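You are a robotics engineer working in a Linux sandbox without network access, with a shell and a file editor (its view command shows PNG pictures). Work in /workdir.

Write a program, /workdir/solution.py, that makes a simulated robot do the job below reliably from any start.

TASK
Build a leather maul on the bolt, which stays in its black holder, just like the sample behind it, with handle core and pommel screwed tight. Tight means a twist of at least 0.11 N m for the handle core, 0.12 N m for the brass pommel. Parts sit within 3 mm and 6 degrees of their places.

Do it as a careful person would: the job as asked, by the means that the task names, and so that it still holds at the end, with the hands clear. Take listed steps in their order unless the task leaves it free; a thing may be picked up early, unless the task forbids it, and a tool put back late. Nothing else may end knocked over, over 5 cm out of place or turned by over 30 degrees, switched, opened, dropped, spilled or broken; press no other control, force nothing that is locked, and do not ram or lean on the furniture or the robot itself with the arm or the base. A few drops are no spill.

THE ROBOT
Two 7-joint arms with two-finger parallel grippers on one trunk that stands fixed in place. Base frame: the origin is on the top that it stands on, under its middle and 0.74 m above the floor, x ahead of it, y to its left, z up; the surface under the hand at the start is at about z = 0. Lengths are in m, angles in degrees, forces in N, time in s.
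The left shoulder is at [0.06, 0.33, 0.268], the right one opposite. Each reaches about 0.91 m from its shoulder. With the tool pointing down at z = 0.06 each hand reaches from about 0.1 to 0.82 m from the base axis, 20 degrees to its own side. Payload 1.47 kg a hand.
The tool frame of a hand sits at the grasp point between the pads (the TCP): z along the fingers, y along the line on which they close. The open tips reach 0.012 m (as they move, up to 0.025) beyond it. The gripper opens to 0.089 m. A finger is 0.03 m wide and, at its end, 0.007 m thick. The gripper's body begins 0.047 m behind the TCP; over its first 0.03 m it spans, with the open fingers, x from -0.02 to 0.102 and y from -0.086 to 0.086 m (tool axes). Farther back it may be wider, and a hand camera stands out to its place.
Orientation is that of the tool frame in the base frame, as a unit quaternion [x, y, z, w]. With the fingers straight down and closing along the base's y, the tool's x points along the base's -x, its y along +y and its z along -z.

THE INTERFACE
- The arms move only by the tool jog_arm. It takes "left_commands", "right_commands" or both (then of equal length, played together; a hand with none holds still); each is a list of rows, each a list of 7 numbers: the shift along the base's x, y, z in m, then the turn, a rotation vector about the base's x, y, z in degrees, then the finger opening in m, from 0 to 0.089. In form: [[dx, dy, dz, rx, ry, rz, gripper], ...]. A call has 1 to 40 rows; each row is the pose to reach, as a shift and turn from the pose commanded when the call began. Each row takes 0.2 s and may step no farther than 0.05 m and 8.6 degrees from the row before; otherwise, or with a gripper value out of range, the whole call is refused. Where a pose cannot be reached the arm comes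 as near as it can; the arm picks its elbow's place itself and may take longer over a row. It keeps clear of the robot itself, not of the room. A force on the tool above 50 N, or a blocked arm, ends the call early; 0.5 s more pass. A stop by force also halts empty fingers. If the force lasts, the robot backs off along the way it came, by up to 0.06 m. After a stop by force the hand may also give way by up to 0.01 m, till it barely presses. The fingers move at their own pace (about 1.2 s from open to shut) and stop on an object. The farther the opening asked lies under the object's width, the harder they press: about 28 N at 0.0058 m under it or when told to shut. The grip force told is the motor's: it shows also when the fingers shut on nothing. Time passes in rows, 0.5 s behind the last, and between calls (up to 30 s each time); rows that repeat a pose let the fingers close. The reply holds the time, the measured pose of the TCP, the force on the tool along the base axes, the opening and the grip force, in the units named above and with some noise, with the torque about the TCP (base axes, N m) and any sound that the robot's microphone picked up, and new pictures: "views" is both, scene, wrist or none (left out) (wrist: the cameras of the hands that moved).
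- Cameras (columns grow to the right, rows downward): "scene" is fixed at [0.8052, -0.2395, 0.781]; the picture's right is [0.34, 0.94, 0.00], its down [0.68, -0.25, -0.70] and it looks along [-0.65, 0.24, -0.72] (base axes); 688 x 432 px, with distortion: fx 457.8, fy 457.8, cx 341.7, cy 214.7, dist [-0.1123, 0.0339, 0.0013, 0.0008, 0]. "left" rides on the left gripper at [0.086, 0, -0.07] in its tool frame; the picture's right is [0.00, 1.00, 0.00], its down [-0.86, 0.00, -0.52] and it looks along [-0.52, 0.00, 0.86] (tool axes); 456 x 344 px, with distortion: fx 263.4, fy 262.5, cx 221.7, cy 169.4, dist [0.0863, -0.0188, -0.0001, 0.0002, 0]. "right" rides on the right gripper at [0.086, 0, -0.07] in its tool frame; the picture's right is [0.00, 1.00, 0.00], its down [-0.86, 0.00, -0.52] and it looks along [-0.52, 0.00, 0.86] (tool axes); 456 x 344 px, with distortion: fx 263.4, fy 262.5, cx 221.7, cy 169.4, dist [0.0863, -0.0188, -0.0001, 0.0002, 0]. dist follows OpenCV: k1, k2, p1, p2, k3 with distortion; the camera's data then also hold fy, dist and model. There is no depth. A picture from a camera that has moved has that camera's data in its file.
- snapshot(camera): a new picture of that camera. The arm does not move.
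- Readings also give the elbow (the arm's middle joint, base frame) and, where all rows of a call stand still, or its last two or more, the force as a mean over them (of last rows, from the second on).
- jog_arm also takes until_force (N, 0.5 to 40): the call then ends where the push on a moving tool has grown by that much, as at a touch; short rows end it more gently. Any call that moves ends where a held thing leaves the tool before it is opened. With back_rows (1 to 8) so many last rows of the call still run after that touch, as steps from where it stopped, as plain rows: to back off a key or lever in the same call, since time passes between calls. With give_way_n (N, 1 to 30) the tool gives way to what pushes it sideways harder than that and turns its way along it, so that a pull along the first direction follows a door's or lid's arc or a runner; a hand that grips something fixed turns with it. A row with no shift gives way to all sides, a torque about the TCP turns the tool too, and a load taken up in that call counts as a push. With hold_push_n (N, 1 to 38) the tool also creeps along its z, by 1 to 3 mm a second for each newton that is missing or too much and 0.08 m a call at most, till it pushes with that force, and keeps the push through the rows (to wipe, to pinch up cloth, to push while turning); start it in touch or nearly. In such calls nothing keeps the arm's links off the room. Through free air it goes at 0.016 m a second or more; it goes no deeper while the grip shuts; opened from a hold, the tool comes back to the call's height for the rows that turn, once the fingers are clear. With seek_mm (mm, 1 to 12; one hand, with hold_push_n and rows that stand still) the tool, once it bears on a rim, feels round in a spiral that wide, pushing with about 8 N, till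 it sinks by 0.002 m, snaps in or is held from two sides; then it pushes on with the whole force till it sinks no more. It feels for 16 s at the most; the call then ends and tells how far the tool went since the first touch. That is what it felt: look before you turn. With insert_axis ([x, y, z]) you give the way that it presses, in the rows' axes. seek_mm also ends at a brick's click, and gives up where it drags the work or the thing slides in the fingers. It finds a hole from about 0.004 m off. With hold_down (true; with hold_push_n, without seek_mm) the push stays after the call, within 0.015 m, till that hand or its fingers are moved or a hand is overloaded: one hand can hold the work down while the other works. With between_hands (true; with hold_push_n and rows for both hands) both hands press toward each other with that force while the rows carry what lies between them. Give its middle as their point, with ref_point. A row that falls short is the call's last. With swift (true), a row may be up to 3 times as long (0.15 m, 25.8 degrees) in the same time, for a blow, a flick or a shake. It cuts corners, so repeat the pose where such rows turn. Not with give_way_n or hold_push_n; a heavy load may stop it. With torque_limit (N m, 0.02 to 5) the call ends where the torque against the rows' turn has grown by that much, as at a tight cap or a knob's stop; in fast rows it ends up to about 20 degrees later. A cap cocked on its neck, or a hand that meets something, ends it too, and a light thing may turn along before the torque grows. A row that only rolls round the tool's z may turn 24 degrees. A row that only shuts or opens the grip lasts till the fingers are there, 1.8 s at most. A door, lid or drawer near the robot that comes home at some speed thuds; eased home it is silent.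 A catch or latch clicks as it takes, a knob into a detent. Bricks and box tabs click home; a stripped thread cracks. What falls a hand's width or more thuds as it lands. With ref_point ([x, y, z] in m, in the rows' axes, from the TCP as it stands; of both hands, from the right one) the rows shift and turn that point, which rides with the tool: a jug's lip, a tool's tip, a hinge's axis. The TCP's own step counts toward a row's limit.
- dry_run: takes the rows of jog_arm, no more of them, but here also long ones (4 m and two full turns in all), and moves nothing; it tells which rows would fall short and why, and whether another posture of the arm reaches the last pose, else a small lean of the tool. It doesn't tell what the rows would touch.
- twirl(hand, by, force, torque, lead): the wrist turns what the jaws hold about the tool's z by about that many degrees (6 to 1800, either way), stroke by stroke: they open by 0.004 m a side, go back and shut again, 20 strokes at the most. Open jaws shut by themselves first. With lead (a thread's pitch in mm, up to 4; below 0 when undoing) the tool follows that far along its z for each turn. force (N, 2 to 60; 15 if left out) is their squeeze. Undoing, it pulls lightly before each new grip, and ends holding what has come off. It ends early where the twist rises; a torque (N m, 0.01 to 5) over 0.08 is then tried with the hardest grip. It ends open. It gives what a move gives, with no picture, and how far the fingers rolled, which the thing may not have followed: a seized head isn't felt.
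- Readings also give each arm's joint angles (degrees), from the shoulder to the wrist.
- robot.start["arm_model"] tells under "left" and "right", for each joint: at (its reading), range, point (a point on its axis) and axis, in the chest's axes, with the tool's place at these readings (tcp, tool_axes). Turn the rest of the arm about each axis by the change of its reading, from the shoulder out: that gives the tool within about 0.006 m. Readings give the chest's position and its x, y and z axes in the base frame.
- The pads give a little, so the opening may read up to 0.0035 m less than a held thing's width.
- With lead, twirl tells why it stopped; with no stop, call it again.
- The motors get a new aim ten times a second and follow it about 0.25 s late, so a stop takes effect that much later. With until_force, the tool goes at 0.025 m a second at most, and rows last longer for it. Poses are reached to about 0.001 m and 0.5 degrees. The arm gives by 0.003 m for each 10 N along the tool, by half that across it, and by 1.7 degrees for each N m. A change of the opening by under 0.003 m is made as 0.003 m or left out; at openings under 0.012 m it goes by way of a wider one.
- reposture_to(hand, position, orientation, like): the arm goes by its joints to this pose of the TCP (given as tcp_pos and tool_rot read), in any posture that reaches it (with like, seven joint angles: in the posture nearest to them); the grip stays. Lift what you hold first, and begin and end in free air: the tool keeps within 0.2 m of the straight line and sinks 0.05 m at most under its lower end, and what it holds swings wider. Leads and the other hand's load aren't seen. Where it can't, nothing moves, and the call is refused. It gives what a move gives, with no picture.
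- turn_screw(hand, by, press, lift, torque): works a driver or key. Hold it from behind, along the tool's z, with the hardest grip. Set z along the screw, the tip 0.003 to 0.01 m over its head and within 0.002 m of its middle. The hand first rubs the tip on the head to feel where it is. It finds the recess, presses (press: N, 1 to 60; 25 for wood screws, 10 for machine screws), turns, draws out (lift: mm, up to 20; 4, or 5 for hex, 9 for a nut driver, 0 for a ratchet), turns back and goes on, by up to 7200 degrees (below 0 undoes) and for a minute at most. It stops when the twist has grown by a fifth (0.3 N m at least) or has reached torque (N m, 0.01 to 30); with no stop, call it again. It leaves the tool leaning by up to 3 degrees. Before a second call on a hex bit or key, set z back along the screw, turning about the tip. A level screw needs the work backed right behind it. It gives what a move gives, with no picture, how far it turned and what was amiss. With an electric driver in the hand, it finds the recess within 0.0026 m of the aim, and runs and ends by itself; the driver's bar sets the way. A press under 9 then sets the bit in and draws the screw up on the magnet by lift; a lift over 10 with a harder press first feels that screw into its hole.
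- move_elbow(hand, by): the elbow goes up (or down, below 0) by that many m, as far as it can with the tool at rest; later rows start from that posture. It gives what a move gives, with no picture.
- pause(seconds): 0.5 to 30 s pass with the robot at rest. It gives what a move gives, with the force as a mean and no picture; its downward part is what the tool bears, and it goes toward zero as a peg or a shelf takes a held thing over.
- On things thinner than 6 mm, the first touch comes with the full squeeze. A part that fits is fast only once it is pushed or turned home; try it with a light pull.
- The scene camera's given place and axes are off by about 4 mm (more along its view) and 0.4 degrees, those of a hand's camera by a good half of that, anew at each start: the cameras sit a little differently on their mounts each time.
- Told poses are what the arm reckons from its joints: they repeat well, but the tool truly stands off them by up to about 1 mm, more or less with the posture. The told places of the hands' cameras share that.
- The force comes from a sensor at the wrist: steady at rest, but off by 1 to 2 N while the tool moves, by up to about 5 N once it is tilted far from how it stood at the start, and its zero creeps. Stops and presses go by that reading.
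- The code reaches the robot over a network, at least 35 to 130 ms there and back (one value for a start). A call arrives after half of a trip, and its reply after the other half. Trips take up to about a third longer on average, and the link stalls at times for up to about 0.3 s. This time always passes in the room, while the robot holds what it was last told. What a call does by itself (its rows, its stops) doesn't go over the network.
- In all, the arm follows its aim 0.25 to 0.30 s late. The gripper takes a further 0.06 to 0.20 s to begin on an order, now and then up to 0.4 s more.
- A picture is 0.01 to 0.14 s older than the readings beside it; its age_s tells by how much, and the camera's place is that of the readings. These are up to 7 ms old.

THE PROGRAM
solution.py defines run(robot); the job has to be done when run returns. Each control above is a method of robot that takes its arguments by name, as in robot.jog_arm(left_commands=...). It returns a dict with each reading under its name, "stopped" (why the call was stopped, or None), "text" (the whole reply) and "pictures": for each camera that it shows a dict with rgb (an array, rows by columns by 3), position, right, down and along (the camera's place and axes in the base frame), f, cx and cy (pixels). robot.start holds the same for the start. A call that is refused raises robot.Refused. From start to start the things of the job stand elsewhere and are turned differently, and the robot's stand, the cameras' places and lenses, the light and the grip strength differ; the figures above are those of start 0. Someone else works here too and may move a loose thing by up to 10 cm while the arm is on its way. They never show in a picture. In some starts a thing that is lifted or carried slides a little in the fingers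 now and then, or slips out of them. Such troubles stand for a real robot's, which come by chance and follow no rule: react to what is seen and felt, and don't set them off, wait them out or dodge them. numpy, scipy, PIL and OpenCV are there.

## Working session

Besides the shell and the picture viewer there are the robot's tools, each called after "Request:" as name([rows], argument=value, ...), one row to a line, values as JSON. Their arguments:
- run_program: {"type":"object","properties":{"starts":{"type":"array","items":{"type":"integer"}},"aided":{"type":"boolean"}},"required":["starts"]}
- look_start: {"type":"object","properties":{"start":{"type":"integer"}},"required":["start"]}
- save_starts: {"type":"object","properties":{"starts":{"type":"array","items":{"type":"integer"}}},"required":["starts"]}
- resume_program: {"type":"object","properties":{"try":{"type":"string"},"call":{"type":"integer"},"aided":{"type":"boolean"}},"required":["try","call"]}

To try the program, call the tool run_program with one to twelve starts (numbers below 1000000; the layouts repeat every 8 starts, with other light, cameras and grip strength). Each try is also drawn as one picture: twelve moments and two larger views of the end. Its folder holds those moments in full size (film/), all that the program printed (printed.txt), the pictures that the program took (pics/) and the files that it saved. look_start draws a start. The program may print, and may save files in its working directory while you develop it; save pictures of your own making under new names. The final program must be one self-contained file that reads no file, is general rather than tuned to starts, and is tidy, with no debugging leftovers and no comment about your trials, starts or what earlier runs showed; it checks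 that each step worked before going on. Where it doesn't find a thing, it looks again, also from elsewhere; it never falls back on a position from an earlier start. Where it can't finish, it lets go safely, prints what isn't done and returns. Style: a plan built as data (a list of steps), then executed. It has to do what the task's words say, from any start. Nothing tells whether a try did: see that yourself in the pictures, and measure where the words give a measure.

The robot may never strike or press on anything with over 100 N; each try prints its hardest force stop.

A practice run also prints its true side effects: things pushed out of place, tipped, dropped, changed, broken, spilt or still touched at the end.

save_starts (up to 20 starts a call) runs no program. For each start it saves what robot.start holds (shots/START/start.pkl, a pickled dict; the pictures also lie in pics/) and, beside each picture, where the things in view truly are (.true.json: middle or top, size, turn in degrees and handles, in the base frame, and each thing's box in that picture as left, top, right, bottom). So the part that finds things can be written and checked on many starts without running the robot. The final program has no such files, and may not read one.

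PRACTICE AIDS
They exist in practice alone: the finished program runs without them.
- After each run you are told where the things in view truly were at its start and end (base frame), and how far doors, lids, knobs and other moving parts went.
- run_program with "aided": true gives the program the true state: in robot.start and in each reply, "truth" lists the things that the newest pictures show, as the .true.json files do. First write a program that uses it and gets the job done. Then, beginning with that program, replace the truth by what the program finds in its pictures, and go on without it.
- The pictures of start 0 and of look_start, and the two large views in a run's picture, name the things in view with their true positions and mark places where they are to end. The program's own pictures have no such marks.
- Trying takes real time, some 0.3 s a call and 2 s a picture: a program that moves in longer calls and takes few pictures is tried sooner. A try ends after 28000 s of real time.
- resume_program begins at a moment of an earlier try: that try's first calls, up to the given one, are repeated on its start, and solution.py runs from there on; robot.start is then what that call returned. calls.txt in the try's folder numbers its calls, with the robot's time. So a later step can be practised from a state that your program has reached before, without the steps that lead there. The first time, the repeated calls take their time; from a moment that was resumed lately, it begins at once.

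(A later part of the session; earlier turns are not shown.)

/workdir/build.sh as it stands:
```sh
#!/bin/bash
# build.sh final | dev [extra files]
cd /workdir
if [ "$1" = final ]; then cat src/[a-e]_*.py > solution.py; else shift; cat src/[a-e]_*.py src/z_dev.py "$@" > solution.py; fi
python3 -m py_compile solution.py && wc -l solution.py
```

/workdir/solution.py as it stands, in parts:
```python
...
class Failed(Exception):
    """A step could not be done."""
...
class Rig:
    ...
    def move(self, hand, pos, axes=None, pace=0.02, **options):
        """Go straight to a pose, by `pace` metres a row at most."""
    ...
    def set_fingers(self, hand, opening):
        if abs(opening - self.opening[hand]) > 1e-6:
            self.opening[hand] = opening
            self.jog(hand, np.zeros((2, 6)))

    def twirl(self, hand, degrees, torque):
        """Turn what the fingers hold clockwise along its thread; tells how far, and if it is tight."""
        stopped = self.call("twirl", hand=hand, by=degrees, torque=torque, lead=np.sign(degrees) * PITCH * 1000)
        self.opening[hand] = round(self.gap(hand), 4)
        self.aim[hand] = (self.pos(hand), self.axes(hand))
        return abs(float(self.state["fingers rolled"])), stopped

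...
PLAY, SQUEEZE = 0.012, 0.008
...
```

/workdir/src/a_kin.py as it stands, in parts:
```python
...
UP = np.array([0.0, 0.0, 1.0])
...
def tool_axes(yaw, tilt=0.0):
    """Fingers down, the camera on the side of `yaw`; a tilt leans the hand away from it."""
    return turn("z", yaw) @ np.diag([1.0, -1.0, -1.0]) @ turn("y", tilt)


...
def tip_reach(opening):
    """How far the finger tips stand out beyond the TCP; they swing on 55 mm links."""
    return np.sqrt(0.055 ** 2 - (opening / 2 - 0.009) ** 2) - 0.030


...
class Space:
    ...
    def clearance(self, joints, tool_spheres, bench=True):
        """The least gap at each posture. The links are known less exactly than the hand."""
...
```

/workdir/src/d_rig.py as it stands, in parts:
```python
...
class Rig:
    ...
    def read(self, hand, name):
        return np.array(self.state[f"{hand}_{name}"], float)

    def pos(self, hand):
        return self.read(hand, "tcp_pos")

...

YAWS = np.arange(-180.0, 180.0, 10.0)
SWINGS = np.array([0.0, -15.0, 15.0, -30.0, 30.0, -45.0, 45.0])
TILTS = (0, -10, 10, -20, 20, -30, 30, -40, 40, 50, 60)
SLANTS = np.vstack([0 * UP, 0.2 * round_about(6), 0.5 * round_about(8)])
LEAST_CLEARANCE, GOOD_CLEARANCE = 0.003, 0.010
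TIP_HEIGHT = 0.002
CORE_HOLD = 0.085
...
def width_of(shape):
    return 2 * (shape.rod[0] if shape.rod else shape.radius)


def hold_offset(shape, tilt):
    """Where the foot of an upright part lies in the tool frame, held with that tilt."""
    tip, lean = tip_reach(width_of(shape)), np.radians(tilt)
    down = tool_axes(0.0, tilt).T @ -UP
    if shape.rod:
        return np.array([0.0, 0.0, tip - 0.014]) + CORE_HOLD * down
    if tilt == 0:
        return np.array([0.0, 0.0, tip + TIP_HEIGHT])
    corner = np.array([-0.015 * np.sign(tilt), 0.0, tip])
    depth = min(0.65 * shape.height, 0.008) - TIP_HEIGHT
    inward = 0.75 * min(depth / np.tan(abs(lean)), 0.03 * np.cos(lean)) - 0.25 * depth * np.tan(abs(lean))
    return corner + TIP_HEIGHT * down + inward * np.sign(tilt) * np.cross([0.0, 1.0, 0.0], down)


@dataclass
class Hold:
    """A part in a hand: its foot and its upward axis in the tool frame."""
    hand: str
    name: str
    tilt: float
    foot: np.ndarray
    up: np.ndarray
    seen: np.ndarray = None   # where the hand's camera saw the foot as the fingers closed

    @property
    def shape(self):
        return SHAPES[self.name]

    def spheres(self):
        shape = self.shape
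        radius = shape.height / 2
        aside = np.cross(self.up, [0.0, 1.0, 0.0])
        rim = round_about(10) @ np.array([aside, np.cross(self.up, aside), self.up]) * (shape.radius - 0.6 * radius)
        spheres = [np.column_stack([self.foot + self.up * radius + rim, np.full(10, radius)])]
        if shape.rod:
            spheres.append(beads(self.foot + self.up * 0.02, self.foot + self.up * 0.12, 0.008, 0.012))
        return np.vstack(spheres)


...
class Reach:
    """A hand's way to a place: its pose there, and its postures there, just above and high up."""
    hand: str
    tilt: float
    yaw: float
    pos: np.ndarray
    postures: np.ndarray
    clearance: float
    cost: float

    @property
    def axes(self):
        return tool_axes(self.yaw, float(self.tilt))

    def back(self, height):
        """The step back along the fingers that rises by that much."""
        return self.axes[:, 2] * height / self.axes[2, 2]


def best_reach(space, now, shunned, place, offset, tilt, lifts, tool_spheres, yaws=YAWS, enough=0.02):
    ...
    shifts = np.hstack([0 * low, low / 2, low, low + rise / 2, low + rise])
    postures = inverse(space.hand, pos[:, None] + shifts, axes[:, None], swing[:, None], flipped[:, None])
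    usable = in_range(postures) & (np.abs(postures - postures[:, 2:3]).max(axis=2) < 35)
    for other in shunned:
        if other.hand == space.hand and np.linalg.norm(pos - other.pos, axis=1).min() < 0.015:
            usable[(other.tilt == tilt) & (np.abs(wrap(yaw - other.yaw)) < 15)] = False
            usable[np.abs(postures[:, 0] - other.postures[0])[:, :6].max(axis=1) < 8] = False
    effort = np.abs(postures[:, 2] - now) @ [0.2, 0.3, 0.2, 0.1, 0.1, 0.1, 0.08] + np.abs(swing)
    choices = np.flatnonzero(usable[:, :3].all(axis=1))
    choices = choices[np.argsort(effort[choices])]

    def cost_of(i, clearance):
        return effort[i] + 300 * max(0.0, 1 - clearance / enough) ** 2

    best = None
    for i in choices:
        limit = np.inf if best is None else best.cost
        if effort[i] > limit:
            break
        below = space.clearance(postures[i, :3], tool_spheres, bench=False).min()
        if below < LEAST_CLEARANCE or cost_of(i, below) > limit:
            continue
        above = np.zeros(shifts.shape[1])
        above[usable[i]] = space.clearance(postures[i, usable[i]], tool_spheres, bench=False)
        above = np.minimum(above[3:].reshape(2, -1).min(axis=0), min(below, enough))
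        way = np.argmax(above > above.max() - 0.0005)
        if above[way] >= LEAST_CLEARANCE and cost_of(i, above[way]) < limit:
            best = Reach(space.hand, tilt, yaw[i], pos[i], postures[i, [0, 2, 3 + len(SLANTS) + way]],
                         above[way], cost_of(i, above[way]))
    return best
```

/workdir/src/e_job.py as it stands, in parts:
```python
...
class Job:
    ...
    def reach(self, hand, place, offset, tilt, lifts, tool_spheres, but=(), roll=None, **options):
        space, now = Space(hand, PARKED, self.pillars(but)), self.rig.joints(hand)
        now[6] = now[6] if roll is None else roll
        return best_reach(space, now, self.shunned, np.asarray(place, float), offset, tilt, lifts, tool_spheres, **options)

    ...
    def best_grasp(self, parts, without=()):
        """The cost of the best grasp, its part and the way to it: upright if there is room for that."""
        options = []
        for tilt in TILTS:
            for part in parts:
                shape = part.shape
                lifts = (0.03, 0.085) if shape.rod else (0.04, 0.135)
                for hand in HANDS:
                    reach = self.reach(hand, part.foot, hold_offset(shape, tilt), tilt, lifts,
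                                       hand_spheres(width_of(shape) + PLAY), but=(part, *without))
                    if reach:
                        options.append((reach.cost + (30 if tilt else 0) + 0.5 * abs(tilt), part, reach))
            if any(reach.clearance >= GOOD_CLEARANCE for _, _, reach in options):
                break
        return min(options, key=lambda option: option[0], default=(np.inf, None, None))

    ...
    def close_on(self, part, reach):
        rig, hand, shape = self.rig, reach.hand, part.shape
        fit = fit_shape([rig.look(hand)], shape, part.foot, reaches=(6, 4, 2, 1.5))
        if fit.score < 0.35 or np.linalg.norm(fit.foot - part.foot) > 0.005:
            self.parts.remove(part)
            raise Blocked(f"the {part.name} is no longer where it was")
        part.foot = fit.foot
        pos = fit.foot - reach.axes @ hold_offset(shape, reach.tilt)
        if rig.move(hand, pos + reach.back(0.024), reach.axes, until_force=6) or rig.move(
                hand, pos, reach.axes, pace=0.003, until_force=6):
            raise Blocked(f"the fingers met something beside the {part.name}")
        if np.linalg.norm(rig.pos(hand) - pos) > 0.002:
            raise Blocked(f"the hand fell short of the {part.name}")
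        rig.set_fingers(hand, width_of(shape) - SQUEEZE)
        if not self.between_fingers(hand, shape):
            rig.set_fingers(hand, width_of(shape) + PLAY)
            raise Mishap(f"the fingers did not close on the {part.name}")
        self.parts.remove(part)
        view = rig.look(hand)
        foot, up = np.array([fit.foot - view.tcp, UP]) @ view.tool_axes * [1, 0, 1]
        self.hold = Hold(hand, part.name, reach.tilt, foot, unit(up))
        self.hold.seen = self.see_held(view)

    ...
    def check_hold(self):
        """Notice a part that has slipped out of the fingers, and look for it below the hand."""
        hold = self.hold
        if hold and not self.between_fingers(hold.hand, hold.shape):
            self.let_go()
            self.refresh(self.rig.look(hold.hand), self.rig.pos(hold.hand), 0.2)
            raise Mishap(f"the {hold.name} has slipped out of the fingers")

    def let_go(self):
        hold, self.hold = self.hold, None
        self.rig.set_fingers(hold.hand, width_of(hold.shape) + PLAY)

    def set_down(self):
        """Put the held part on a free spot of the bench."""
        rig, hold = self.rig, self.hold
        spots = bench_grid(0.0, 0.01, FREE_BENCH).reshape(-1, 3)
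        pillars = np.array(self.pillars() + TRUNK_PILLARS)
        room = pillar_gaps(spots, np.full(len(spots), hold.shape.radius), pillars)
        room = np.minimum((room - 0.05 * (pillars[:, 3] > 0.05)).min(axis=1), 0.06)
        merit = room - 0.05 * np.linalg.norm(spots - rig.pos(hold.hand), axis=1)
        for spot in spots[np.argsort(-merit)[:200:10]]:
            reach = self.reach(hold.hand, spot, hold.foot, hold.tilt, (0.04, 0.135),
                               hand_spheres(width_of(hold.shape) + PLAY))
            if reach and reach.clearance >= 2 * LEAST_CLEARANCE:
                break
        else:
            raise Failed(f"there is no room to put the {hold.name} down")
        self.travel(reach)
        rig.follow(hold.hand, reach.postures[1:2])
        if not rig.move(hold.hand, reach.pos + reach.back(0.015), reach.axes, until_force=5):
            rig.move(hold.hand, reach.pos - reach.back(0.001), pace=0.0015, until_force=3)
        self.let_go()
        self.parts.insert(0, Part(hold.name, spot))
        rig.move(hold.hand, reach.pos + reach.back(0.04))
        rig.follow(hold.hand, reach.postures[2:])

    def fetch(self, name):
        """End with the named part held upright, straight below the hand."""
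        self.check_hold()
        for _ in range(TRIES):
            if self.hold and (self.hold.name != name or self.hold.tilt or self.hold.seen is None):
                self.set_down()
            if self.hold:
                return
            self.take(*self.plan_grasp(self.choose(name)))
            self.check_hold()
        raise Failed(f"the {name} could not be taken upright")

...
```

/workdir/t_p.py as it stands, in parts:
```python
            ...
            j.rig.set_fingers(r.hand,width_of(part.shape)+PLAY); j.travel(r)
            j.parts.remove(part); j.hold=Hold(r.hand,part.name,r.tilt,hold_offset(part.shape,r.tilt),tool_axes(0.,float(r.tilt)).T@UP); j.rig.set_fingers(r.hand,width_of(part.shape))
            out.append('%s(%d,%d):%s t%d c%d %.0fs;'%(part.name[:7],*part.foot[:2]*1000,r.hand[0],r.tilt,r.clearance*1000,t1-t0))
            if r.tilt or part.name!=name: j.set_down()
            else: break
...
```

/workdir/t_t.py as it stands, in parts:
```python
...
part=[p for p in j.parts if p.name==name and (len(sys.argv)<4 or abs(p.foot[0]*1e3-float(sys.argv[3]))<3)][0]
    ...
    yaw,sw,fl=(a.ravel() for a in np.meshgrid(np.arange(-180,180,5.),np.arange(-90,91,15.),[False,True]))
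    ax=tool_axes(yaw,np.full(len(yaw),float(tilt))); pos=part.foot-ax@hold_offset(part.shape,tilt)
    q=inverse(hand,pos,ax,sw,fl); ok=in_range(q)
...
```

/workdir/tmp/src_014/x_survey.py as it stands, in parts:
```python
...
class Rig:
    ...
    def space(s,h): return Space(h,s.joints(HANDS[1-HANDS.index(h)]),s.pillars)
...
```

```bash
cd /workdir && python3 - <<'E'
def sub(f,a,b,n=1):
    s=open(f).read(); assert s.count(a)==n,(f,a,s.count(a)); open(f,'w').write(s.replace(a,b))
D,E='src/d_rig.py src/e_job.py'.split()
sub(D,"YAWS = np.arange(-180.0, 180.0, 10.0)","YAWS = np.arange(-180.0, 180.0, 5.0)")
sub(D,'''TILTS = (0, -10, 10, -20, 20, -30, 30, -40, 40, 50, 60)
''','''# The hand's tilt, and where across the pads the part is pinched, in the order of preference.
GRIPS = [(tilt, share) for share in (0.5, 0.75, 0.25) for tilt in (0, -10, 10, -20, 20, -30, 30, -40, 40, 50, 60)]
''')
sub(D,"LEAST_CLEARANCE, GOOD_CLEARANCE = 0.003, 0.010","LEAST_CLEARANCE, GOOD_CLEARANCE = 0.001, 0.010")
s=open(D).read()
i=s.index("def hold_offset"); k=s.index("@dataclass\nclass Hold")
s=s[:i]+'''def hold_offset(shape, tilt, share):
    """Where the foot of an upright part lies in the tool frame, held with that grip."""
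    tip, lean = tip_reach(width_of(shape)), np.radians(max(abs(tilt), 0.1))
    down, side = tool_axes(0.0, tilt).T @ -UP, np.copysign(1.0, tilt)
    if shape.rod:
        return np.array([0.03 * (share - 0.5), 0.0, tip - 0.014]) + CORE_HOLD * down
    depth = min(0.65 * shape.height, 0.008) - TIP_HEIGHT
    inward = share * min(depth / np.tan(lean), 0.03 * np.cos(lean)) - (1 - share) * depth * np.tan(lean)
    return [-0.015 * side, 0.0, tip] + TIP_HEIGHT * down + inward * side * np.cross([0.0, 1.0, 0.0], down)


'''+s[k:]
i=s.index("    choices = np.flatnonzero(usable[:, :3]")
s=s[:i]+'''
    def cost_of(i, clearance):
        return effort[i] + 300 * np.maximum(0.0, 1 - clearance / enough) ** 2

    choices = np.flatnonzero(usable[:, :3].all(axis=1))
    lowest = space.clearance(postures[choices, 0], tool_spheres, bench=False)
    hopes = np.where(lowest < LEAST_CLEARANCE, np.inf, cost_of(choices, lowest))
    best, limit = None, np.inf
    for hope, i in sorted(zip(hopes, choices)):
        if hope >= limit:
            break
        gaps = np.zeros(shifts.shape[1])
        gaps[usable[i]] = space.clearance(postures[i, usable[i]], tool_spheres, bench=False)
        ways = np.minimum(gaps[3:].reshape(2, -1).min(axis=0), min(*gaps[:3], enough))
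        way = np.argmax(ways > ways.max() - 0.0005)
        if ways[way] >= LEAST_CLEARANCE and cost_of(i, ways[way]) < limit:
            limit = cost_of(i, ways[way])
            best = Reach(space.hand, tilt, yaw[i], offset, pos[i], postures[i, [0, 2, 3 + len(SLANTS) + way]],
                         ways[way], limit)
    return best
'''
s=s.replace('''    yaw: float
    pos: np.ndarray
''','''    yaw: float
    offset: np.ndarray
    pos: np.ndarray
''').replace('''    def spheres(self):
        shape = self.shape
''','''    @property
    def true(self):
        """Whether the part hangs upright and straight below the hand, where the fingers took it."""
        return self.tilt == 0 and abs(self.foot[0]) < 0.002 and self.seen is not None

    def spheres(self):
        shape = self.shape
''')
open(D,'w').write(s)
sub(E,"for tilt in TILTS:","for tilt, share in GRIPS:")
sub(E,"hold_offset(shape, tilt), tilt, lifts","hold_offset(shape, tilt, share), tilt, lifts")
sub(E,"options.append((reach.cost + (30 if tilt else 0) + 0.5 * abs(tilt), part, reach))","""regrip = 0 if (tilt, share) == GRIPS[0] else 30 + 0.5 * abs(tilt) + 40 * abs(share - 0.5)
                        options.append((reach.cost + regrip, part, reach))""")
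sub(E,"reach.axes @ hold_offset(shape, reach.tilt)","reach.axes @ reach.offset")
sub(E,"reach.clearance >= 2 * LEAST_CLEARANCE","reach.clearance >= GOOD_CLEARANCE / 2")
sub(E,"if self.hold and (self.hold.name != name or self.hold.tilt or self.hold.seen is None):","if self.hold and not (self.hold.name == name and self.hold.true):")
sub('t_p.py',"hold_offset(part.shape,r.tilt),tool_axes(0.,float(r.tilt)).T@UP)","r.offset,tool_axes(0.,float(r.tilt)).T@UP,1)")
sub('t_p.py',"if r.tilt or part.name!=name","if not j.hold.true or part.name!=name")
sub('t_p.py',"'%s(%d,%d):%s t%d c%d %.0fs;'%(part.name[:7],*part.foot[:2]*1000,r.hand[0],r.tilt,","'%s(%d,%d):%s t%d%s c%d %.0fs;'%(part.name[:7],*part.foot[:2]*1000,r.hand[0],r.tilt,'' if np.allclose(r.offset,hold_offset(part.shape,r.tilt,.5)) else '+' if np.allclose(r.offset,hold_offset(part.shape,r.tilt,.75)) else '-',")
sub('t_t.py',"hold_offset(part.shape,tilt)","hold_offset(part.shape,tilt,0.5)")
E
cat > tp.sh <<'E'
export OMP_NUM_THREADS=1 OPENBLAS_NUM_THREADS=1
timeout 560 python3 -u t_p.py 0 1 2 3 > tmp/p1.txt 2>&1 & timeout 560 python3 -u t_p.py 4 5 6 7 > tmp/p2.txt 2>&1; wait; cat tmp/p1.txt tmp/p2.txt | sed -E 's/[a-z0-9 ]{7}\([-0-9,]*\):[lr] t0 c(20|1[0-9]) [0-9]+s; ?//g'
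E
time bash tp.sh
```

```text
0 survey moves 33 1.5
50 mm r(111,-214):l t-10 c20 1s; brass p(45,220):r t-10- c5 14s; 
1 survey moves 31 1.4
50 mm r(15,-236):l t-20 c15 2s; tan was(108,-3):r t-10 c12 1s; 
2 survey moves 31 1.4
54 mm r(99,-5):l t-20 c14 2s; brown w(325,319):l t20- c9 56s; brass p(36,228):r t-10+ c6 15s; 
3 survey moves 32 1.4
54 mm r(99,-6):l t-20 c18 2s; 50 mm r(128,-227):l t-10 c20 1s; brown w(182,288):l t-40 c7 27s; brass p(80,250):l t-40+ c6 14s; 
4 survey moves 31 1.4
tan was(292,56):r t-10 c15 2s; brass p(154,322):r t-20+ c8 8s; 
5 survey moves 29 1.2
brass p(168,338):r t-20 c10 1s; 
6 survey moves 31 1.4
tan was(80,226):r t-20 c17 2s; 
7 survey moves 29 1.2
50 mm r(118,-253):l t-20+ c13 7s; brass p(93,228):r t-10 c6 31s; 
real	4m48.639s
user	6m44.520s
sys	1m24.780s
```

```bash
cd /workdir && python3 - <<'E'
def sub(f,a,b,n=1):
    s=open(f).read(); assert s.count(a)==n,(f,a,s.count(a)); open(f,'w').write(s.replace(a,b))
sub('src/e_job.py','''        hold = self.hold
        self.rig.twirl(hold.hand, -min(turned + 360, 1800), 0.3)
        self.rig.set_fingers(hold.hand, width_of(hold.shape) - SQUEEZE)
        hold.seen = None
''','''        rig, hold = self.rig, self.hold
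        rig.twirl(hold.hand, -min(turned + 360, 1800), 0.3)
        rig.set_fingers(hold.hand, width_of(hold.shape) - SQUEEZE)
        hold.seen = None
        if rig.move(hold.hand, rig.pos(hold.hand) + 0.008 * UP, pace=0.001, until_force=5):
            self.let_go()
            raise Failed(f"the {hold.name} is stuck on its thread")
''')
E
./build.sh dev; python3 -m pyflakes solution.py 2>/dev/null | head
```

```text
1562 solution.py
```

Request:
run_program(starts=[16,17,18,19,20,21,22,23])

```text
start 16: the program ran to its end; ended at 453 s after 226 calls; force stops 0; side effects: none; picture: runs/016_start16/film.png
truly, at the start (base frame, m): wide brass plate middle [0.24, -0.314, 0.004], turned 92.0 degrees; largest rawhide disc middle [0.234, -0.114, 0.007], turned 112.0 degrees; large rawhide disc middle [0.138, -0.096, 0.007], turned 60.0 degrees; middling rawhide disc middle [0.106, -0.215, 0.007], turned 57.0 degrees; small rawhide disc middle [0.336, -0.086, 0.007], turned 126.0 degrees; smallest rawhide disc middle [0.208, -0.199, 0.007], turned 72.0 degrees; steel spacer middle [0.351, -0.321, 0.004], turned 129.0 degrees; leather washer middle [0.101, 0.114, 0.005], turned 100.0 degrees; leather washer middle [0.356, 0.021, 0.005], turned 120.0 degrees; leather washer middle [0.119, 0.179, 0.005], turned 95.0 degrees; leather washer middle [0.333, 0.329, 0.005], turned 92.0 degrees; leather washer middle [0.242, 0.103, 0.005], turned 126.0 degrees; leather washer middle [0.15, 0.245, 0.005], turned 68.0 degrees; leather washer middle [0.373, 0.211, 0.005], turned 88.0 degrees; leather washer middle [0.33, 0.275, 0.005], turned 105.0 degrees; leather washer middle [0.253, 0.242, 0.005], turned 110.0 degrees
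truly, at the end (base frame, m): largest rawhide disc middle [0.225, 0.0, 0.037], turned 115.0 degrees; large rawhide disc middle [0.225, 0.0, 0.051], turned 72.0 degrees; middling rawhide disc middle [0.225, 0.0, 0.065], turned 73.0 degrees; small rawhide disc middle [0.225, 0.0, 0.079], turned 118.0 degrees; smallest rawhide disc middle [0.225, 0.0, 0.093], turned 80.0 degrees; steel spacer middle [0.225, 0.0, 0.104], turned 125.0 degrees; leather washer middle [0.101, 0.114, 0.005], turned 100.0 degrees; leather washer middle [0.356, 0.021, 0.005], turned 120.0 degrees; leather washer middle [0.119, 0.179, 0.005], turned 95.0 degrees; leather washer middle [0.333, 0.329, 0.005], turned 92.0 degrees; leather washer middle [0.242, 0.103, 0.005], turned 126.0 degrees; leather washer middle [0.15, 0.245, 0.005], turned 68.0 degrees; leather washer middle [0.373, 0.211, 0.005], turned 88.0 degrees; leather washer middle [0.33, 0.275, 0.005], turned 105.0 degrees; leather washer middle [0.253, 0.242, 0.005], turned 110.0 degrees; leather washer middle [0.138, 0.002, 0.005], turned 123.0 degrees
Stopped because the handle core took a twist of only 0.10 N m. Not done: screw the handle core tight; put on leather washer 1 of 11; put on leather washer 2 of 11; put on leather washer 3 of 11; put on leather washer 4 of 11; put on leather washer 5 of 11; put on leather washer 6 of 11; put on leather washer 7 of 11; put on leather washer 8 of 11; put on leather washer 9 of 11; put on leather washer 10 of 11; put on leather washer 11 of 11; screw the brass pommel tight; compare the maul with the sample.

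start 17: the program ran to its end; ended at 585 s after 295 calls; force stops 0; side effects: none; picture: runs/016_start17/film.png
truly, at the start (base frame, m): wide brass plate middle [0.148, -0.208, 0.004], turned 121.0 degrees; largest rawhide disc middle [0.416, -0.108, 0.007], turned 85.0 degrees; large rawhide disc middle [0.249, -0.116, 0.007], turned 92.0 degrees; middling rawhide disc middle [0.016, -0.236, 0.007], turned 126.0 degrees; small rawhide disc middle [0.385, -0.025, 0.007], turned 69.0 degrees; smallest rawhide disc middle [0.332, -0.097, 0.007], turned 97.0 degrees; steel spacer middle [0.395, -0.204, 0.004], turned 112.0 degrees; leather washer middle [0.222, 0.265, 0.005], turned 88.0 degrees; leather washer middle [0.302, 0.054, 0.005], turned 122.0 degrees; leather washer middle [0.093, 0.093, 0.005], turned 70.0 degrees; leather washer middle [0.372, 0.289, 0.005], turned 65.0 degrees; leather washer middle [0.261, 0.128, 0.005], turned 85.0 degrees; leather washer middle [0.174, 0.196, 0.005], turned 95.0 degrees; leather washer middle [0.34, 0.124, 0.005], turned 61.0 degrees; leather washer middle [0.292, 0.318, 0.005], turned 88.0 degrees; leather washer middle [0.32, 0.219, 0.005], turned 68.0 degrees
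truly, at the end (base frame, m): largest rawhide disc middle [0.224, 0.0, 0.037], turned 74.0 degrees; large rawhide disc middle [0.224, 0.0, 0.051], turned 98.0 degrees; middling rawhide disc middle [0.225, 0.0, 0.065], turned 159.0 degrees; small rawhide disc middle [0.225, 0.0, 0.079], turned 51.0 degrees; smallest rawhide disc middle [0.225, 0.0, 0.093], turned 90.0 degrees; steel spacer middle [0.225, 0.0, 0.104], turned 104.0 degrees; leather washer middle [0.222, 0.265, 0.005], turned 88.0 degrees; leather washer middle [0.302, 0.054, 0.005], turned 122.0 degrees; leather washer middle [0.093, 0.093, 0.005], turned 70.0 degrees; leather washer middle [0.372, 0.289, 0.005], turned 65.0 degrees; leather washer middle [0.261, 0.128, 0.005], turned 85.0 degrees; leather washer middle [0.174, 0.196, 0.005], turned 95.0 degrees; leather washer middle [0.34, 0.124, 0.005], turned 61.0 degrees; leather washer middle [0.292, 0.318, 0.005], turned 88.0 degrees; leather washer middle [0.32, 0.219, 0.005], turned 68.0 degrees; leather washer middle [0.109, -0.003, 0.005], turned 65.0 degrees
the left arm was stopped (left hand): the held thing left the tool; the commanded pose is now the measured one; trying again
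the brass plate has slipped out of the fingers; trying again
the brass plate, or something near it, is not where it was; trying again
the brass plate has slipped out of the fingers; trying again
the 54 mm rawhide disc is no longer where it was; trying again
Stopped because the handle core took a twist of only 0.06 N m. Not done: screw the handle core tight; put on leather washer 1 of 11; put on leather washer 2 of 11; put on leather washer 3 of 11; put on leather washer 4 of 11; put on leather washer 5 of 11; put on leather washer 6 of 11; put on leather washer 7 of 11; put on leather washer 8 of 11; put on leather washer 9 of 11; put on leather washer 10 of 11; put on leather washer 11 of 11; screw the brass pommel tight; compare the maul with the sample.

start 18: the program ran to its end; ended at 488 s after 240 calls; force stops 0; side effects: none; picture: runs/016_start18/film.png
truly, at the start (base frame, m): wide brass plate middle [0.261, -0.299, 0.004], turned 87.0 degrees; largest rawhide disc middle [0.412, -0.109, 0.007], turned 92.0 degrees; large rawhide disc middle [0.1, -0.007, 0.007], turned 101.0 degrees; middling rawhide disc middle [0.138, -0.213, 0.007], turned 75.0 degrees; small rawhide disc middle [0.29, -0.117, 0.007], turned 81.0 degrees; smallest rawhide disc middle [0.275, -0.188, 0.007], turned 89.0 degrees; steel spacer middle [0.33, -0.299, 0.004], turned 121.0 degrees; leather washer middle [0.241, 0.242, 0.005], turned 90.0 degrees; leather washer middle [0.361, 0.069, 0.005], turned 64.0 degrees; leather washer middle [0.107, 0.083, 0.005], turned 63.0 degrees; leather washer middle [0.26, 0.373, 0.005], turned 59.0 degrees; leather washer middle [0.223, 0.095, 0.005], turned 100.0 degrees; leather washer middle [0.183, 0.304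, 0.005], turned 100.0 degrees; leather washer middle [0.419, 0.175, 0.005], turned 89.0 degrees; leather washer middle [0.326, 0.315, 0.005], turned 98.0 degrees; leather washer middle [0.299, 0.101, 0.005], turned 88.0 degrees
truly, at the end (base frame, m): wide brass plate middle [0.225, 0.0, 0.026], turned 91.0 degrees; largest rawhide disc middle [0.225, 0.0, 0.037], turned 79.0 degrees; large rawhide disc middle [0.225, 0.0, 0.051], turned -76.0 degrees; middling rawhide disc middle [0.225, 0.0, 0.065], turned 93.0 degrees; small rawhide disc middle [0.225, 0.0, 0.079], turned 78.0 degrees; smallest rawhide disc middle [0.225, 0.0, 0.093], turned 91.0 degrees; steel spacer middle [0.225, 0.0, 0.104], turned 124.0 degrees; leather washer middle [0.241, 0.242, 0.005], turned 90.0 degrees; leather washer middle [0.361, 0.069, 0.005], turned 64.0 degrees; leather washer middle [0.107, 0.083, 0.005], turned 63.0 degrees; leather washer middle [0.26, 0.373, 0.005], turned 59.0 degrees; leather washer middle [0.223, 0.095, 0.005], turned 100.0 degrees; leather washer middle [0.183, 0.304, 0.005], turned 100.0 degrees; leather washer middle [0.419, 0.175, 0.005], turned 89.0 degrees; leather washer middle [0.326, 0.315, 0.005], turned 98.0 degrees; leather washer middle [0.299, 0.101, 0.005], turned 88.0 degrees
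Stopped because the handle core took a twist of only 0.10 N m. Not done: screw the handle core tight; put on leather washer 1 of 11; put on leather washer 2 of 11; put on leather washer 3 of 11; put on leather washer 4 of 11; put on leather washer 5 of 11; put on leather washer 6 of 11; put on leather washer 7 of 11; put on leather washer 8 of 11; put on leather washer 9 of 11; put on leather washer 10 of 11; put on leather washer 11 of 11; screw the brass pommel tight; compare the maul with the sample.

start 19: the program ran to its end; ended at 512 s after 273 calls; force stops 0; side effects: none; picture: runs/016_start19/film.png
truly, at the start (base frame, m): wide brass plate middle [0.215, -0.314, 0.004], turned 96.0 degrees; largest rawhide disc middle [0.32, -0.258, 0.007], turned 118.0 degrees; large rawhide disc middle [0.097, -0.007, 0.007], turned 90.0 degrees; middling rawhide disc middle [0.125, -0.232, 0.007], turned 115.0 degrees; small rawhide disc middle [0.353, -0.141, 0.007], turned 96.0 degrees; smallest rawhide disc middle [0.216, -0.129, 0.007], turned 116.0 degrees; steel spacer middle [0.417, -0.186, 0.004], turned 92.0 degrees; leather washer middle [0.37, 0.166, 0.005], turned 51.0 degrees; leather washer middle [0.372, 0.016, 0.005], turned 105.0 degrees; leather washer middle [0.162, 0.202, 0.005], turned 102.0 degrees; leather washer middle [0.179, 0.307, 0.005], turned 61.0 degrees; leather washer middle [0.221, 0.095, 0.005], turned 127.0 degrees; leather washer middle [0.077, 0.192, 0.005], turned 106.0 degrees; leather washer middle [0.294, 0.285, 0.005], turned 126.0 degrees; leather washer middle [0.362, 0.3, 0.005], turned 125.0 degrees; leather washer middle [0.417, 0.075, 0.005], turned 59.0 degrees
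truly, at the end (base frame, m): largest rawhide disc middle [0.225, 0.0, 0.037], turned 119.0 degrees; large rawhide disc middle [0.225, 0.0, 0.051], turned 168.0 degrees; middling rawhide disc middle [0.225, 0.0, 0.065], turned 129.0 degrees; small rawhide disc middle [0.225, 0.0, 0.079], turned 89.0 degrees; smallest rawhide disc middle [0.225, 0.0, 0.093], turned 118.0 degrees; steel spacer middle [0.225, 0.0, 0.104], turned 80.0 degrees; leather washer middle [0.37, 0.166, 0.005], turned 51.0 degrees; leather washer middle [0.372, 0.016, 0.005], turned 105.0 degrees; leather washer middle [0.162, 0.202, 0.005], turned 102.0 degrees; leather washer middle [0.179, 0.307, 0.005], turned 61.0 degrees; leather washer middle [0.221, 0.095, 0.005], turned 127.0 degrees; leather washer middle [0.077, 0.192, 0.005], turned 106.0 degrees; leather washer middle [0.294, 0.285, 0.005], turned 126.0 degrees; leather washer middle [0.362, 0.3, 0.005], turned 125.0 degrees; leather washer middle [0.417, 0.075, 0.005], turned 59.0 degrees; leather washer middle [0.109, 0.131, 0.005], turned 80.0 degrees
the left arm was stopped (left hand): the held thing left the tool; the commanded pose is now the measured one; trying again
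the brass plate has slipped out of the fingers; trying again
the 42 mm rawhide disc has slipped out of the fingers; trying again
Stopped because the handle core took a twist of only 0.08 N m. Not done: screw the handle core tight; put on leather washer 1 of 11; put on leather washer 2 of 11; put on leather washer 3 of 11; put on leather washer 4 of 11; put on leather washer 5 of 11; put on leather washer 6 of 11; put on leather washer 7 of 11; put on leather washer 8 of 11; put on leather washer 9 of 11; put on leather washer 10 of 11; put on leather washer 11 of 11; screw the brass pommel tight; compare the maul with the sample.

start 20: the program ran to its end; ended at 533 s after 275 calls; force stops 0; side effects: none; picture: runs/016_start20/film.png
truly, at the start (base frame, m): wide brass plate middle [0.123, -0.227, 0.004], turned 89.0 degrees; largest rawhide disc middle [0.244, -0.123, 0.007], turned 78.0 degrees; large rawhide disc middle [0.123, -0.046, 0.007], turned 65.0 degrees; middling rawhide disc middle [0.198, -0.293, 0.007], turned 66.0 degrees; small rawhide disc middle [0.327, -0.05, 0.007], turned 85.0 degrees; smallest rawhide disc middle [0.3, -0.237, 0.007], turned 85.0 degrees; steel spacer middle [0.331, -0.322, 0.004], turned 125.0 degrees; leather washer middle [0.104, 0.119, 0.005], turned 116.0 degrees; leather washer middle [0.294, 0.055, 0.005], turned 123.0 degrees; leather washer middle [0.126, 0.194, 0.005], turned 105.0 degrees; leather washer middle [0.317, 0.354, 0.005], turned 99.0 degrees; leather washer middle [0.256, 0.114, 0.005], turned 100.0 degrees; leather washer middle [0.197, 0.243, 0.005], turned 78.0 degrees; leather washer middle [0.4, 0.238, 0.005], turned 82.0 degrees; leather washer middle [0.334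, 0.292, 0.005], turned 90.0 degrees; leather washer middle [0.357, 0.159, 0.005], turned 67.0 degrees
truly, at the end (base frame, m): largest rawhide disc middle [0.225, 0.0, 0.037], turned 84.0 degrees; large rawhide disc middle [0.224, 0.0, 0.051], turned 46.0 degrees; middling rawhide disc middle [0.225, 0.0, 0.065], turned 78.0 degrees; small rawhide disc middle [0.225, 0.0, 0.079], turned 69.0 degrees; smallest rawhide disc middle [0.225, -0.001, 0.093], turned 87.0 degrees; steel spacer middle [0.225, 0.0, 0.104], turned 127.0 degrees; leather washer middle [0.104, 0.119, 0.005], turned 116.0 degrees; leather washer middle [0.294, 0.055, 0.005], turned 123.0 degrees; leather washer middle [0.126, 0.194, 0.005], turned 105.0 degrees; leather washer middle [0.317, 0.354, 0.005], turned 99.0 degrees; leather washer middle [0.256, 0.114, 0.005], turned 100.0 degrees; leather washer middle [0.197, 0.243, 0.005], turned 78.0 degrees; leather washer middle [0.4, 0.238, 0.005], turned 82.0 degrees; leather washer middle [0.334, 0.292, 0.005], turned 90.0 degrees; leather washer middle [0.357, 0.159, 0.005], turned 67.0 degrees; leather washer middle [0.14, 0.054, 0.005], turned 114.0 degrees
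the fingers did not close on the brass plate; trying again
the brass plate, or something near it, is not where it was; trying again
the 46 mm rawhide disc has slid in the fingers; trying again
Stopped because the handle core took a twist of only 0.07 N m. Not done: screw the handle core tight; put on leather washer 1 of 11; put on leather washer 2 of 11; put on leather washer 3 of 11; put on leather washer 4 of 11; put on leather washer 5 of 11; put on leather washer 6 of 11; put on leather washer 7 of 11; put on leather washer 8 of 11; put on leather washer 9 of 11; put on leather washer 10 of 11; put on leather washer 11 of 11; screw the brass pommel tight; compare the maul with the sample.

start 21: the program ran to its end; ended at 503 s after 270 calls; force stops 0; side effects: none; picture: runs/016_start21/film.png
truly, at the start (base frame, m): wide brass plate middle [0.309, -0.315, 0.004], turned 90.0 degrees; largest rawhide disc middle [0.285, -0.132, 0.007], turned 65.0 degrees; large rawhide disc middle [0.189, -0.068, 0.007], turned 110.0 degrees; middling rawhide disc middle [0.136, -0.176, 0.007], turned 86.0 degrees; small rawhide disc middle [0.463, -0.036, 0.007], turned 113.0 degrees; smallest rawhide disc middle [0.397, -0.201, 0.007], turned 55.0 degrees; steel spacer middle [0.402, -0.333, 0.004], turned 99.0 degrees; leather washer middle [0.154, 0.248, 0.005], turned 99.0 degrees; leather washer middle [0.372, 0.094, 0.005], turned 119.0 degrees; leather washer middle [0.153, 0.117, 0.005], turned 103.0 degrees; leather washer middle [0.422, 0.264, 0.005], turned 77.0 degrees; leather washer middle [0.276, 0.109, 0.005], turned 99.0 degrees; leather washer middle [0.26, 0.246, 0.005], turned 75.0 degrees; leather washer middle [0.324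, 0.243, 0.005], turned 84.0 degrees; leather washer middle [0.264, 0.33, 0.005], turned 104.0 degrees; leather washer middle [0.409, 0.172, 0.005], turned 90.0 degrees
truly, at the end (base frame, m): largest rawhide disc middle [0.275, 0.0, 0.037], turned 64.0 degrees; large rawhide disc middle [0.275, 0.0, 0.051], turned 121.0 degrees; middling rawhide disc middle [0.275, 0.0, 0.065], turned 108.0 degrees; small rawhide disc middle [0.275, 0.0, 0.079], turned 92.0 degrees; smallest rawhide disc middle [0.275, 0.0, 0.093], turned 53.0 degrees; steel spacer middle [0.275, 0.001, 0.104], turned 127.0 degrees; leather washer middle [0.154, 0.248, 0.005], turned 99.0 degrees; leather washer middle [0.372, 0.094, 0.005], turned 119.0 degrees; leather washer middle [0.153, 0.117, 0.005], turned 103.0 degrees; leather washer middle [0.422, 0.264, 0.005], turned 77.0 degrees; leather washer middle [0.276, 0.109, 0.005], turned 99.0 degrees; leather washer middle [0.26, 0.246, 0.005], turned 75.0 degrees; leather washer middle [0.324, 0.243, 0.005], turned 84.0 degrees; leather washer middle [0.264, 0.33, 0.005], turned 104.0 degrees; leather washer middle [0.409, 0.172, 0.005], turned 90.0 degrees; leather washer middle [0.117, 0.054, 0.005], turned 65.0 degrees
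the 58 mm rawhide disc is no longer where it was; trying again
the 58 mm rawhide disc has slipped out of the fingers; trying again
the 50 mm rawhide disc has slid in the fingers; trying again
the 46 mm rawhide disc has slid in the fingers; trying again
Stopped because the handle core took a twist of only 0.08 N m. Not done: screw the handle core tight; put on leather washer 1 of 11; put on leather washer 2 of 11; put on leather washer 3 of 11; put on leather washer 4 of 11; put on leather washer 5 of 11; put on leather washer 6 of 11; put on leather washer 7 of 11; put on leather washer 8 of 11; put on leather washer 9 of 11; put on leather washer 10 of 11; put on leather washer 11 of 11; screw the brass pommel tight; compare the maul with the sample.

start 22: the program ran to its end; ended at 317 s after 200 calls; force stops 0; side effects: none; picture: runs/016_start22/film.png
truly, at the start (base frame, m): wide brass plate middle [0.152, -0.214, 0.004], turned 87.0 degrees; largest rawhide disc middle [0.236, -0.132, 0.007], turned 85.0 degrees; large rawhide disc middle [0.073, -0.113, 0.007], turned 77.0 degrees; middling rawhide disc middle [0.224, -0.278, 0.007], turned 89.0 degrees; small rawhide disc middle [0.335, -0.149, 0.007], turned 68.0 degrees; smallest rawhide disc middle [0.262, -0.211, 0.007], turned 86.0 degrees; steel spacer middle [0.324, -0.283, 0.004], turned 86.0 degrees; leather washer middle [0.216, 0.238, 0.005], turned 89.0 degrees; leather washer middle [0.346, 0.127, 0.005], turned 114.0 degrees; leather washer middle [0.146, 0.182, 0.005], turned 91.0 degrees; leather washer middle [0.357, 0.327, 0.005], turned 126.0 degrees; leather washer middle [0.255, 0.114, 0.005], turned 87.0 degrees; leather washer middle [0.077, 0.228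, 0.005], turned 78.0 degrees; leather washer middle [0.325, 0.266, 0.005], turned 96.0 degrees; leather washer middle [0.193, 0.31, 0.005], turned 78.0 degrees; leather washer middle [0.345, 0.208, 0.005], turned 68.0 degrees
truly, at the end (base frame, m): wide brass plate middle [0.225, 0.0, 0.026], turned 107.0 degrees; largest rawhide disc middle [0.225, 0.0, 0.037], turned 88.0 degrees; large rawhide disc middle [0.225, 0.0, 0.051], turned 104.0 degrees; middling rawhide disc middle [0.226, 0.0, 0.065], turned 104.0 degrees; small rawhide disc middle [0.328, -0.107, 0.022], turned -35.0 degrees; smallest rawhide disc middle [0.262, -0.211, 0.007], turned 86.0 degrees; steel spacer middle [0.324, -0.283, 0.004], turned 86.0 degrees; leather washer middle [0.216, 0.238, 0.005], turned 89.0 degrees; leather washer middle [0.346, 0.127, 0.005], turned 114.0 degrees; leather washer middle [0.146, 0.182, 0.005], turned 91.0 degrees; leather washer middle [0.357, 0.327, 0.005], turned 126.0 degrees; leather washer middle [0.255, 0.114, 0.005], turned 87.0 degrees; leather washer middle [0.077, 0.228, 0.005], turned 78.0 degrees; leather washer middle [0.325, 0.266, 0.005], turned 96.0 degrees; leather washer middle [0.193, 0.31, 0.005], turned 78.0 degrees; leather washer middle [0.345, 0.208, 0.005], turned 68.0 degrees
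the 46 mm rawhide disc is no longer where it was; trying again
the left arm was stopped (left hand): the held thing left the tool; the commanded pose is now the measured one; trying again
the 46 mm rawhide disc has slipped out of the fingers; trying again
Stopped because no 46 mm rawhide disc was found. Not done: put on the 46 mm rawhide disc; put on the 42 mm rawhide disc; put on the steel spacer; screw the handle core tight; put on leather washer 1 of 11; put on leather washer 2 of 11; put on leather washer 3 of 11; put on leather washer 4 of 11; put on leather washer 5 of 11; put on leather washer 6 of 11; put on leather washer 7 of 11; put on leather washer 8 of 11; put on leather washer 9 of 11; put on leather washer 10 of 11; put on leather washer 11 of 11; screw the brass pommel tight; compare the maul with the sample.

start 23: the program ran to its end; ended at 532 s after 278 calls; force stops 0; side effects: none; picture: runs/016_start23/film.png
truly, at the start (base frame, m): wide brass plate middle [0.198, -0.22, 0.004], turned 88.0 degrees; largest rawhide disc middle [0.4, -0.22, 0.007], turned 98.0 degrees; middling rawhide disc middle [0.12, -0.253, 0.007], turned 95.0 degrees; small rawhide disc middle [0.43, -0.009, 0.007], turned 54.0 degrees; smallest rawhide disc middle [0.26, -0.128, 0.007], turned 63.0 degrees; steel spacer middle [0.298, -0.283, 0.004], turned 103.0 degrees; leather washer middle [0.162, 0.207, 0.005], turned 67.0 degrees; leather washer middle [0.379, 0.113, 0.005], turned 124.0 degrees; leather washer middle [0.27, 0.243, 0.005], turned 64.0 degrees; leather washer middle [0.383, 0.317, 0.005], turned 107.0 degrees; leather washer middle [0.199, 0.071, 0.005], turned 65.0 degrees; leather washer middle [0.206, 0.272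, 0.005], turned 63.0 degrees; leather washer middle [0.415, 0.256, 0.005], turned 70.0 degrees; leather washer middle [0.302, 0.356, 0.005], turned 95.0 degrees; leather washer middle [0.47, 0.137, 0.005], turned 59.0 degrees; leather washer middle [0.286, 0.136, 0.005], turned 109.0 degrees
truly, at the end (base frame, m): largest rawhide disc middle [0.275, 0.0, 0.037], turned 94.0 degrees; large rawhide disc middle [0.275, 0.0, 0.051], turned 128.0 degrees; middling rawhide disc middle [0.275, 0.0, 0.065], turned 123.0 degrees; small rawhide disc middle [0.275, 0.0, 0.079], turned 35.0 degrees; smallest rawhide disc middle [0.275, 0.0, 0.093], turned 87.0 degrees; steel spacer middle [0.275, 0.0, 0.104], turned 109.0 degrees; leather washer middle [0.162, 0.207, 0.005], turned 67.0 degrees; leather washer middle [0.379, 0.113, 0.005], turned 124.0 degrees; leather washer middle [0.27, 0.243, 0.005], turned 64.0 degrees; leather washer middle [0.383, 0.317, 0.005], turned 107.0 degrees; leather washer middle [0.199, 0.071, 0.005], turned 65.0 degrees; leather washer middle [0.206, 0.272, 0.005], turned 63.0 degrees; leather washer middle [0.415, 0.256, 0.005], turned 70.0 degrees; leather washer middle [0.302, 0.356, 0.005], turned 95.0 degrees; leather washer middle [0.47, 0.137, 0.005], turned 59.0 degrees; leather washer middle [0.286, 0.136, 0.005], turned 109.0 degrees
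the 58 mm rawhide disc has slipped out of the fingers; trying again
the left arm was stopped (left hand): the held thing left the tool; the commanded pose is now the measured one; trying again
the 42 mm rawhide disc has slipped out of the fingers; trying again
the handle core, or something near it, is not where it was; trying again
the handle core, or something near it, is not where it was; trying again
Stopped because the handle core took a twist of only 0.10 N m. Not done: screw the handle core tight; put on leather washer 1 of 11; put on leather washer 2 of 11; put on leather washer 3 of 11; put on leather washer 4 of 11; put on leather washer 5 of 11; put on leather washer 6 of 11; put on leather washer 7 of 11; put on leather washer 8 of 11; put on leather washer 9 of 11; put on leather washer 10 of 11; put on leather washer 11 of 11; screw the brass pommel tight; compare the maul with the sample.
```

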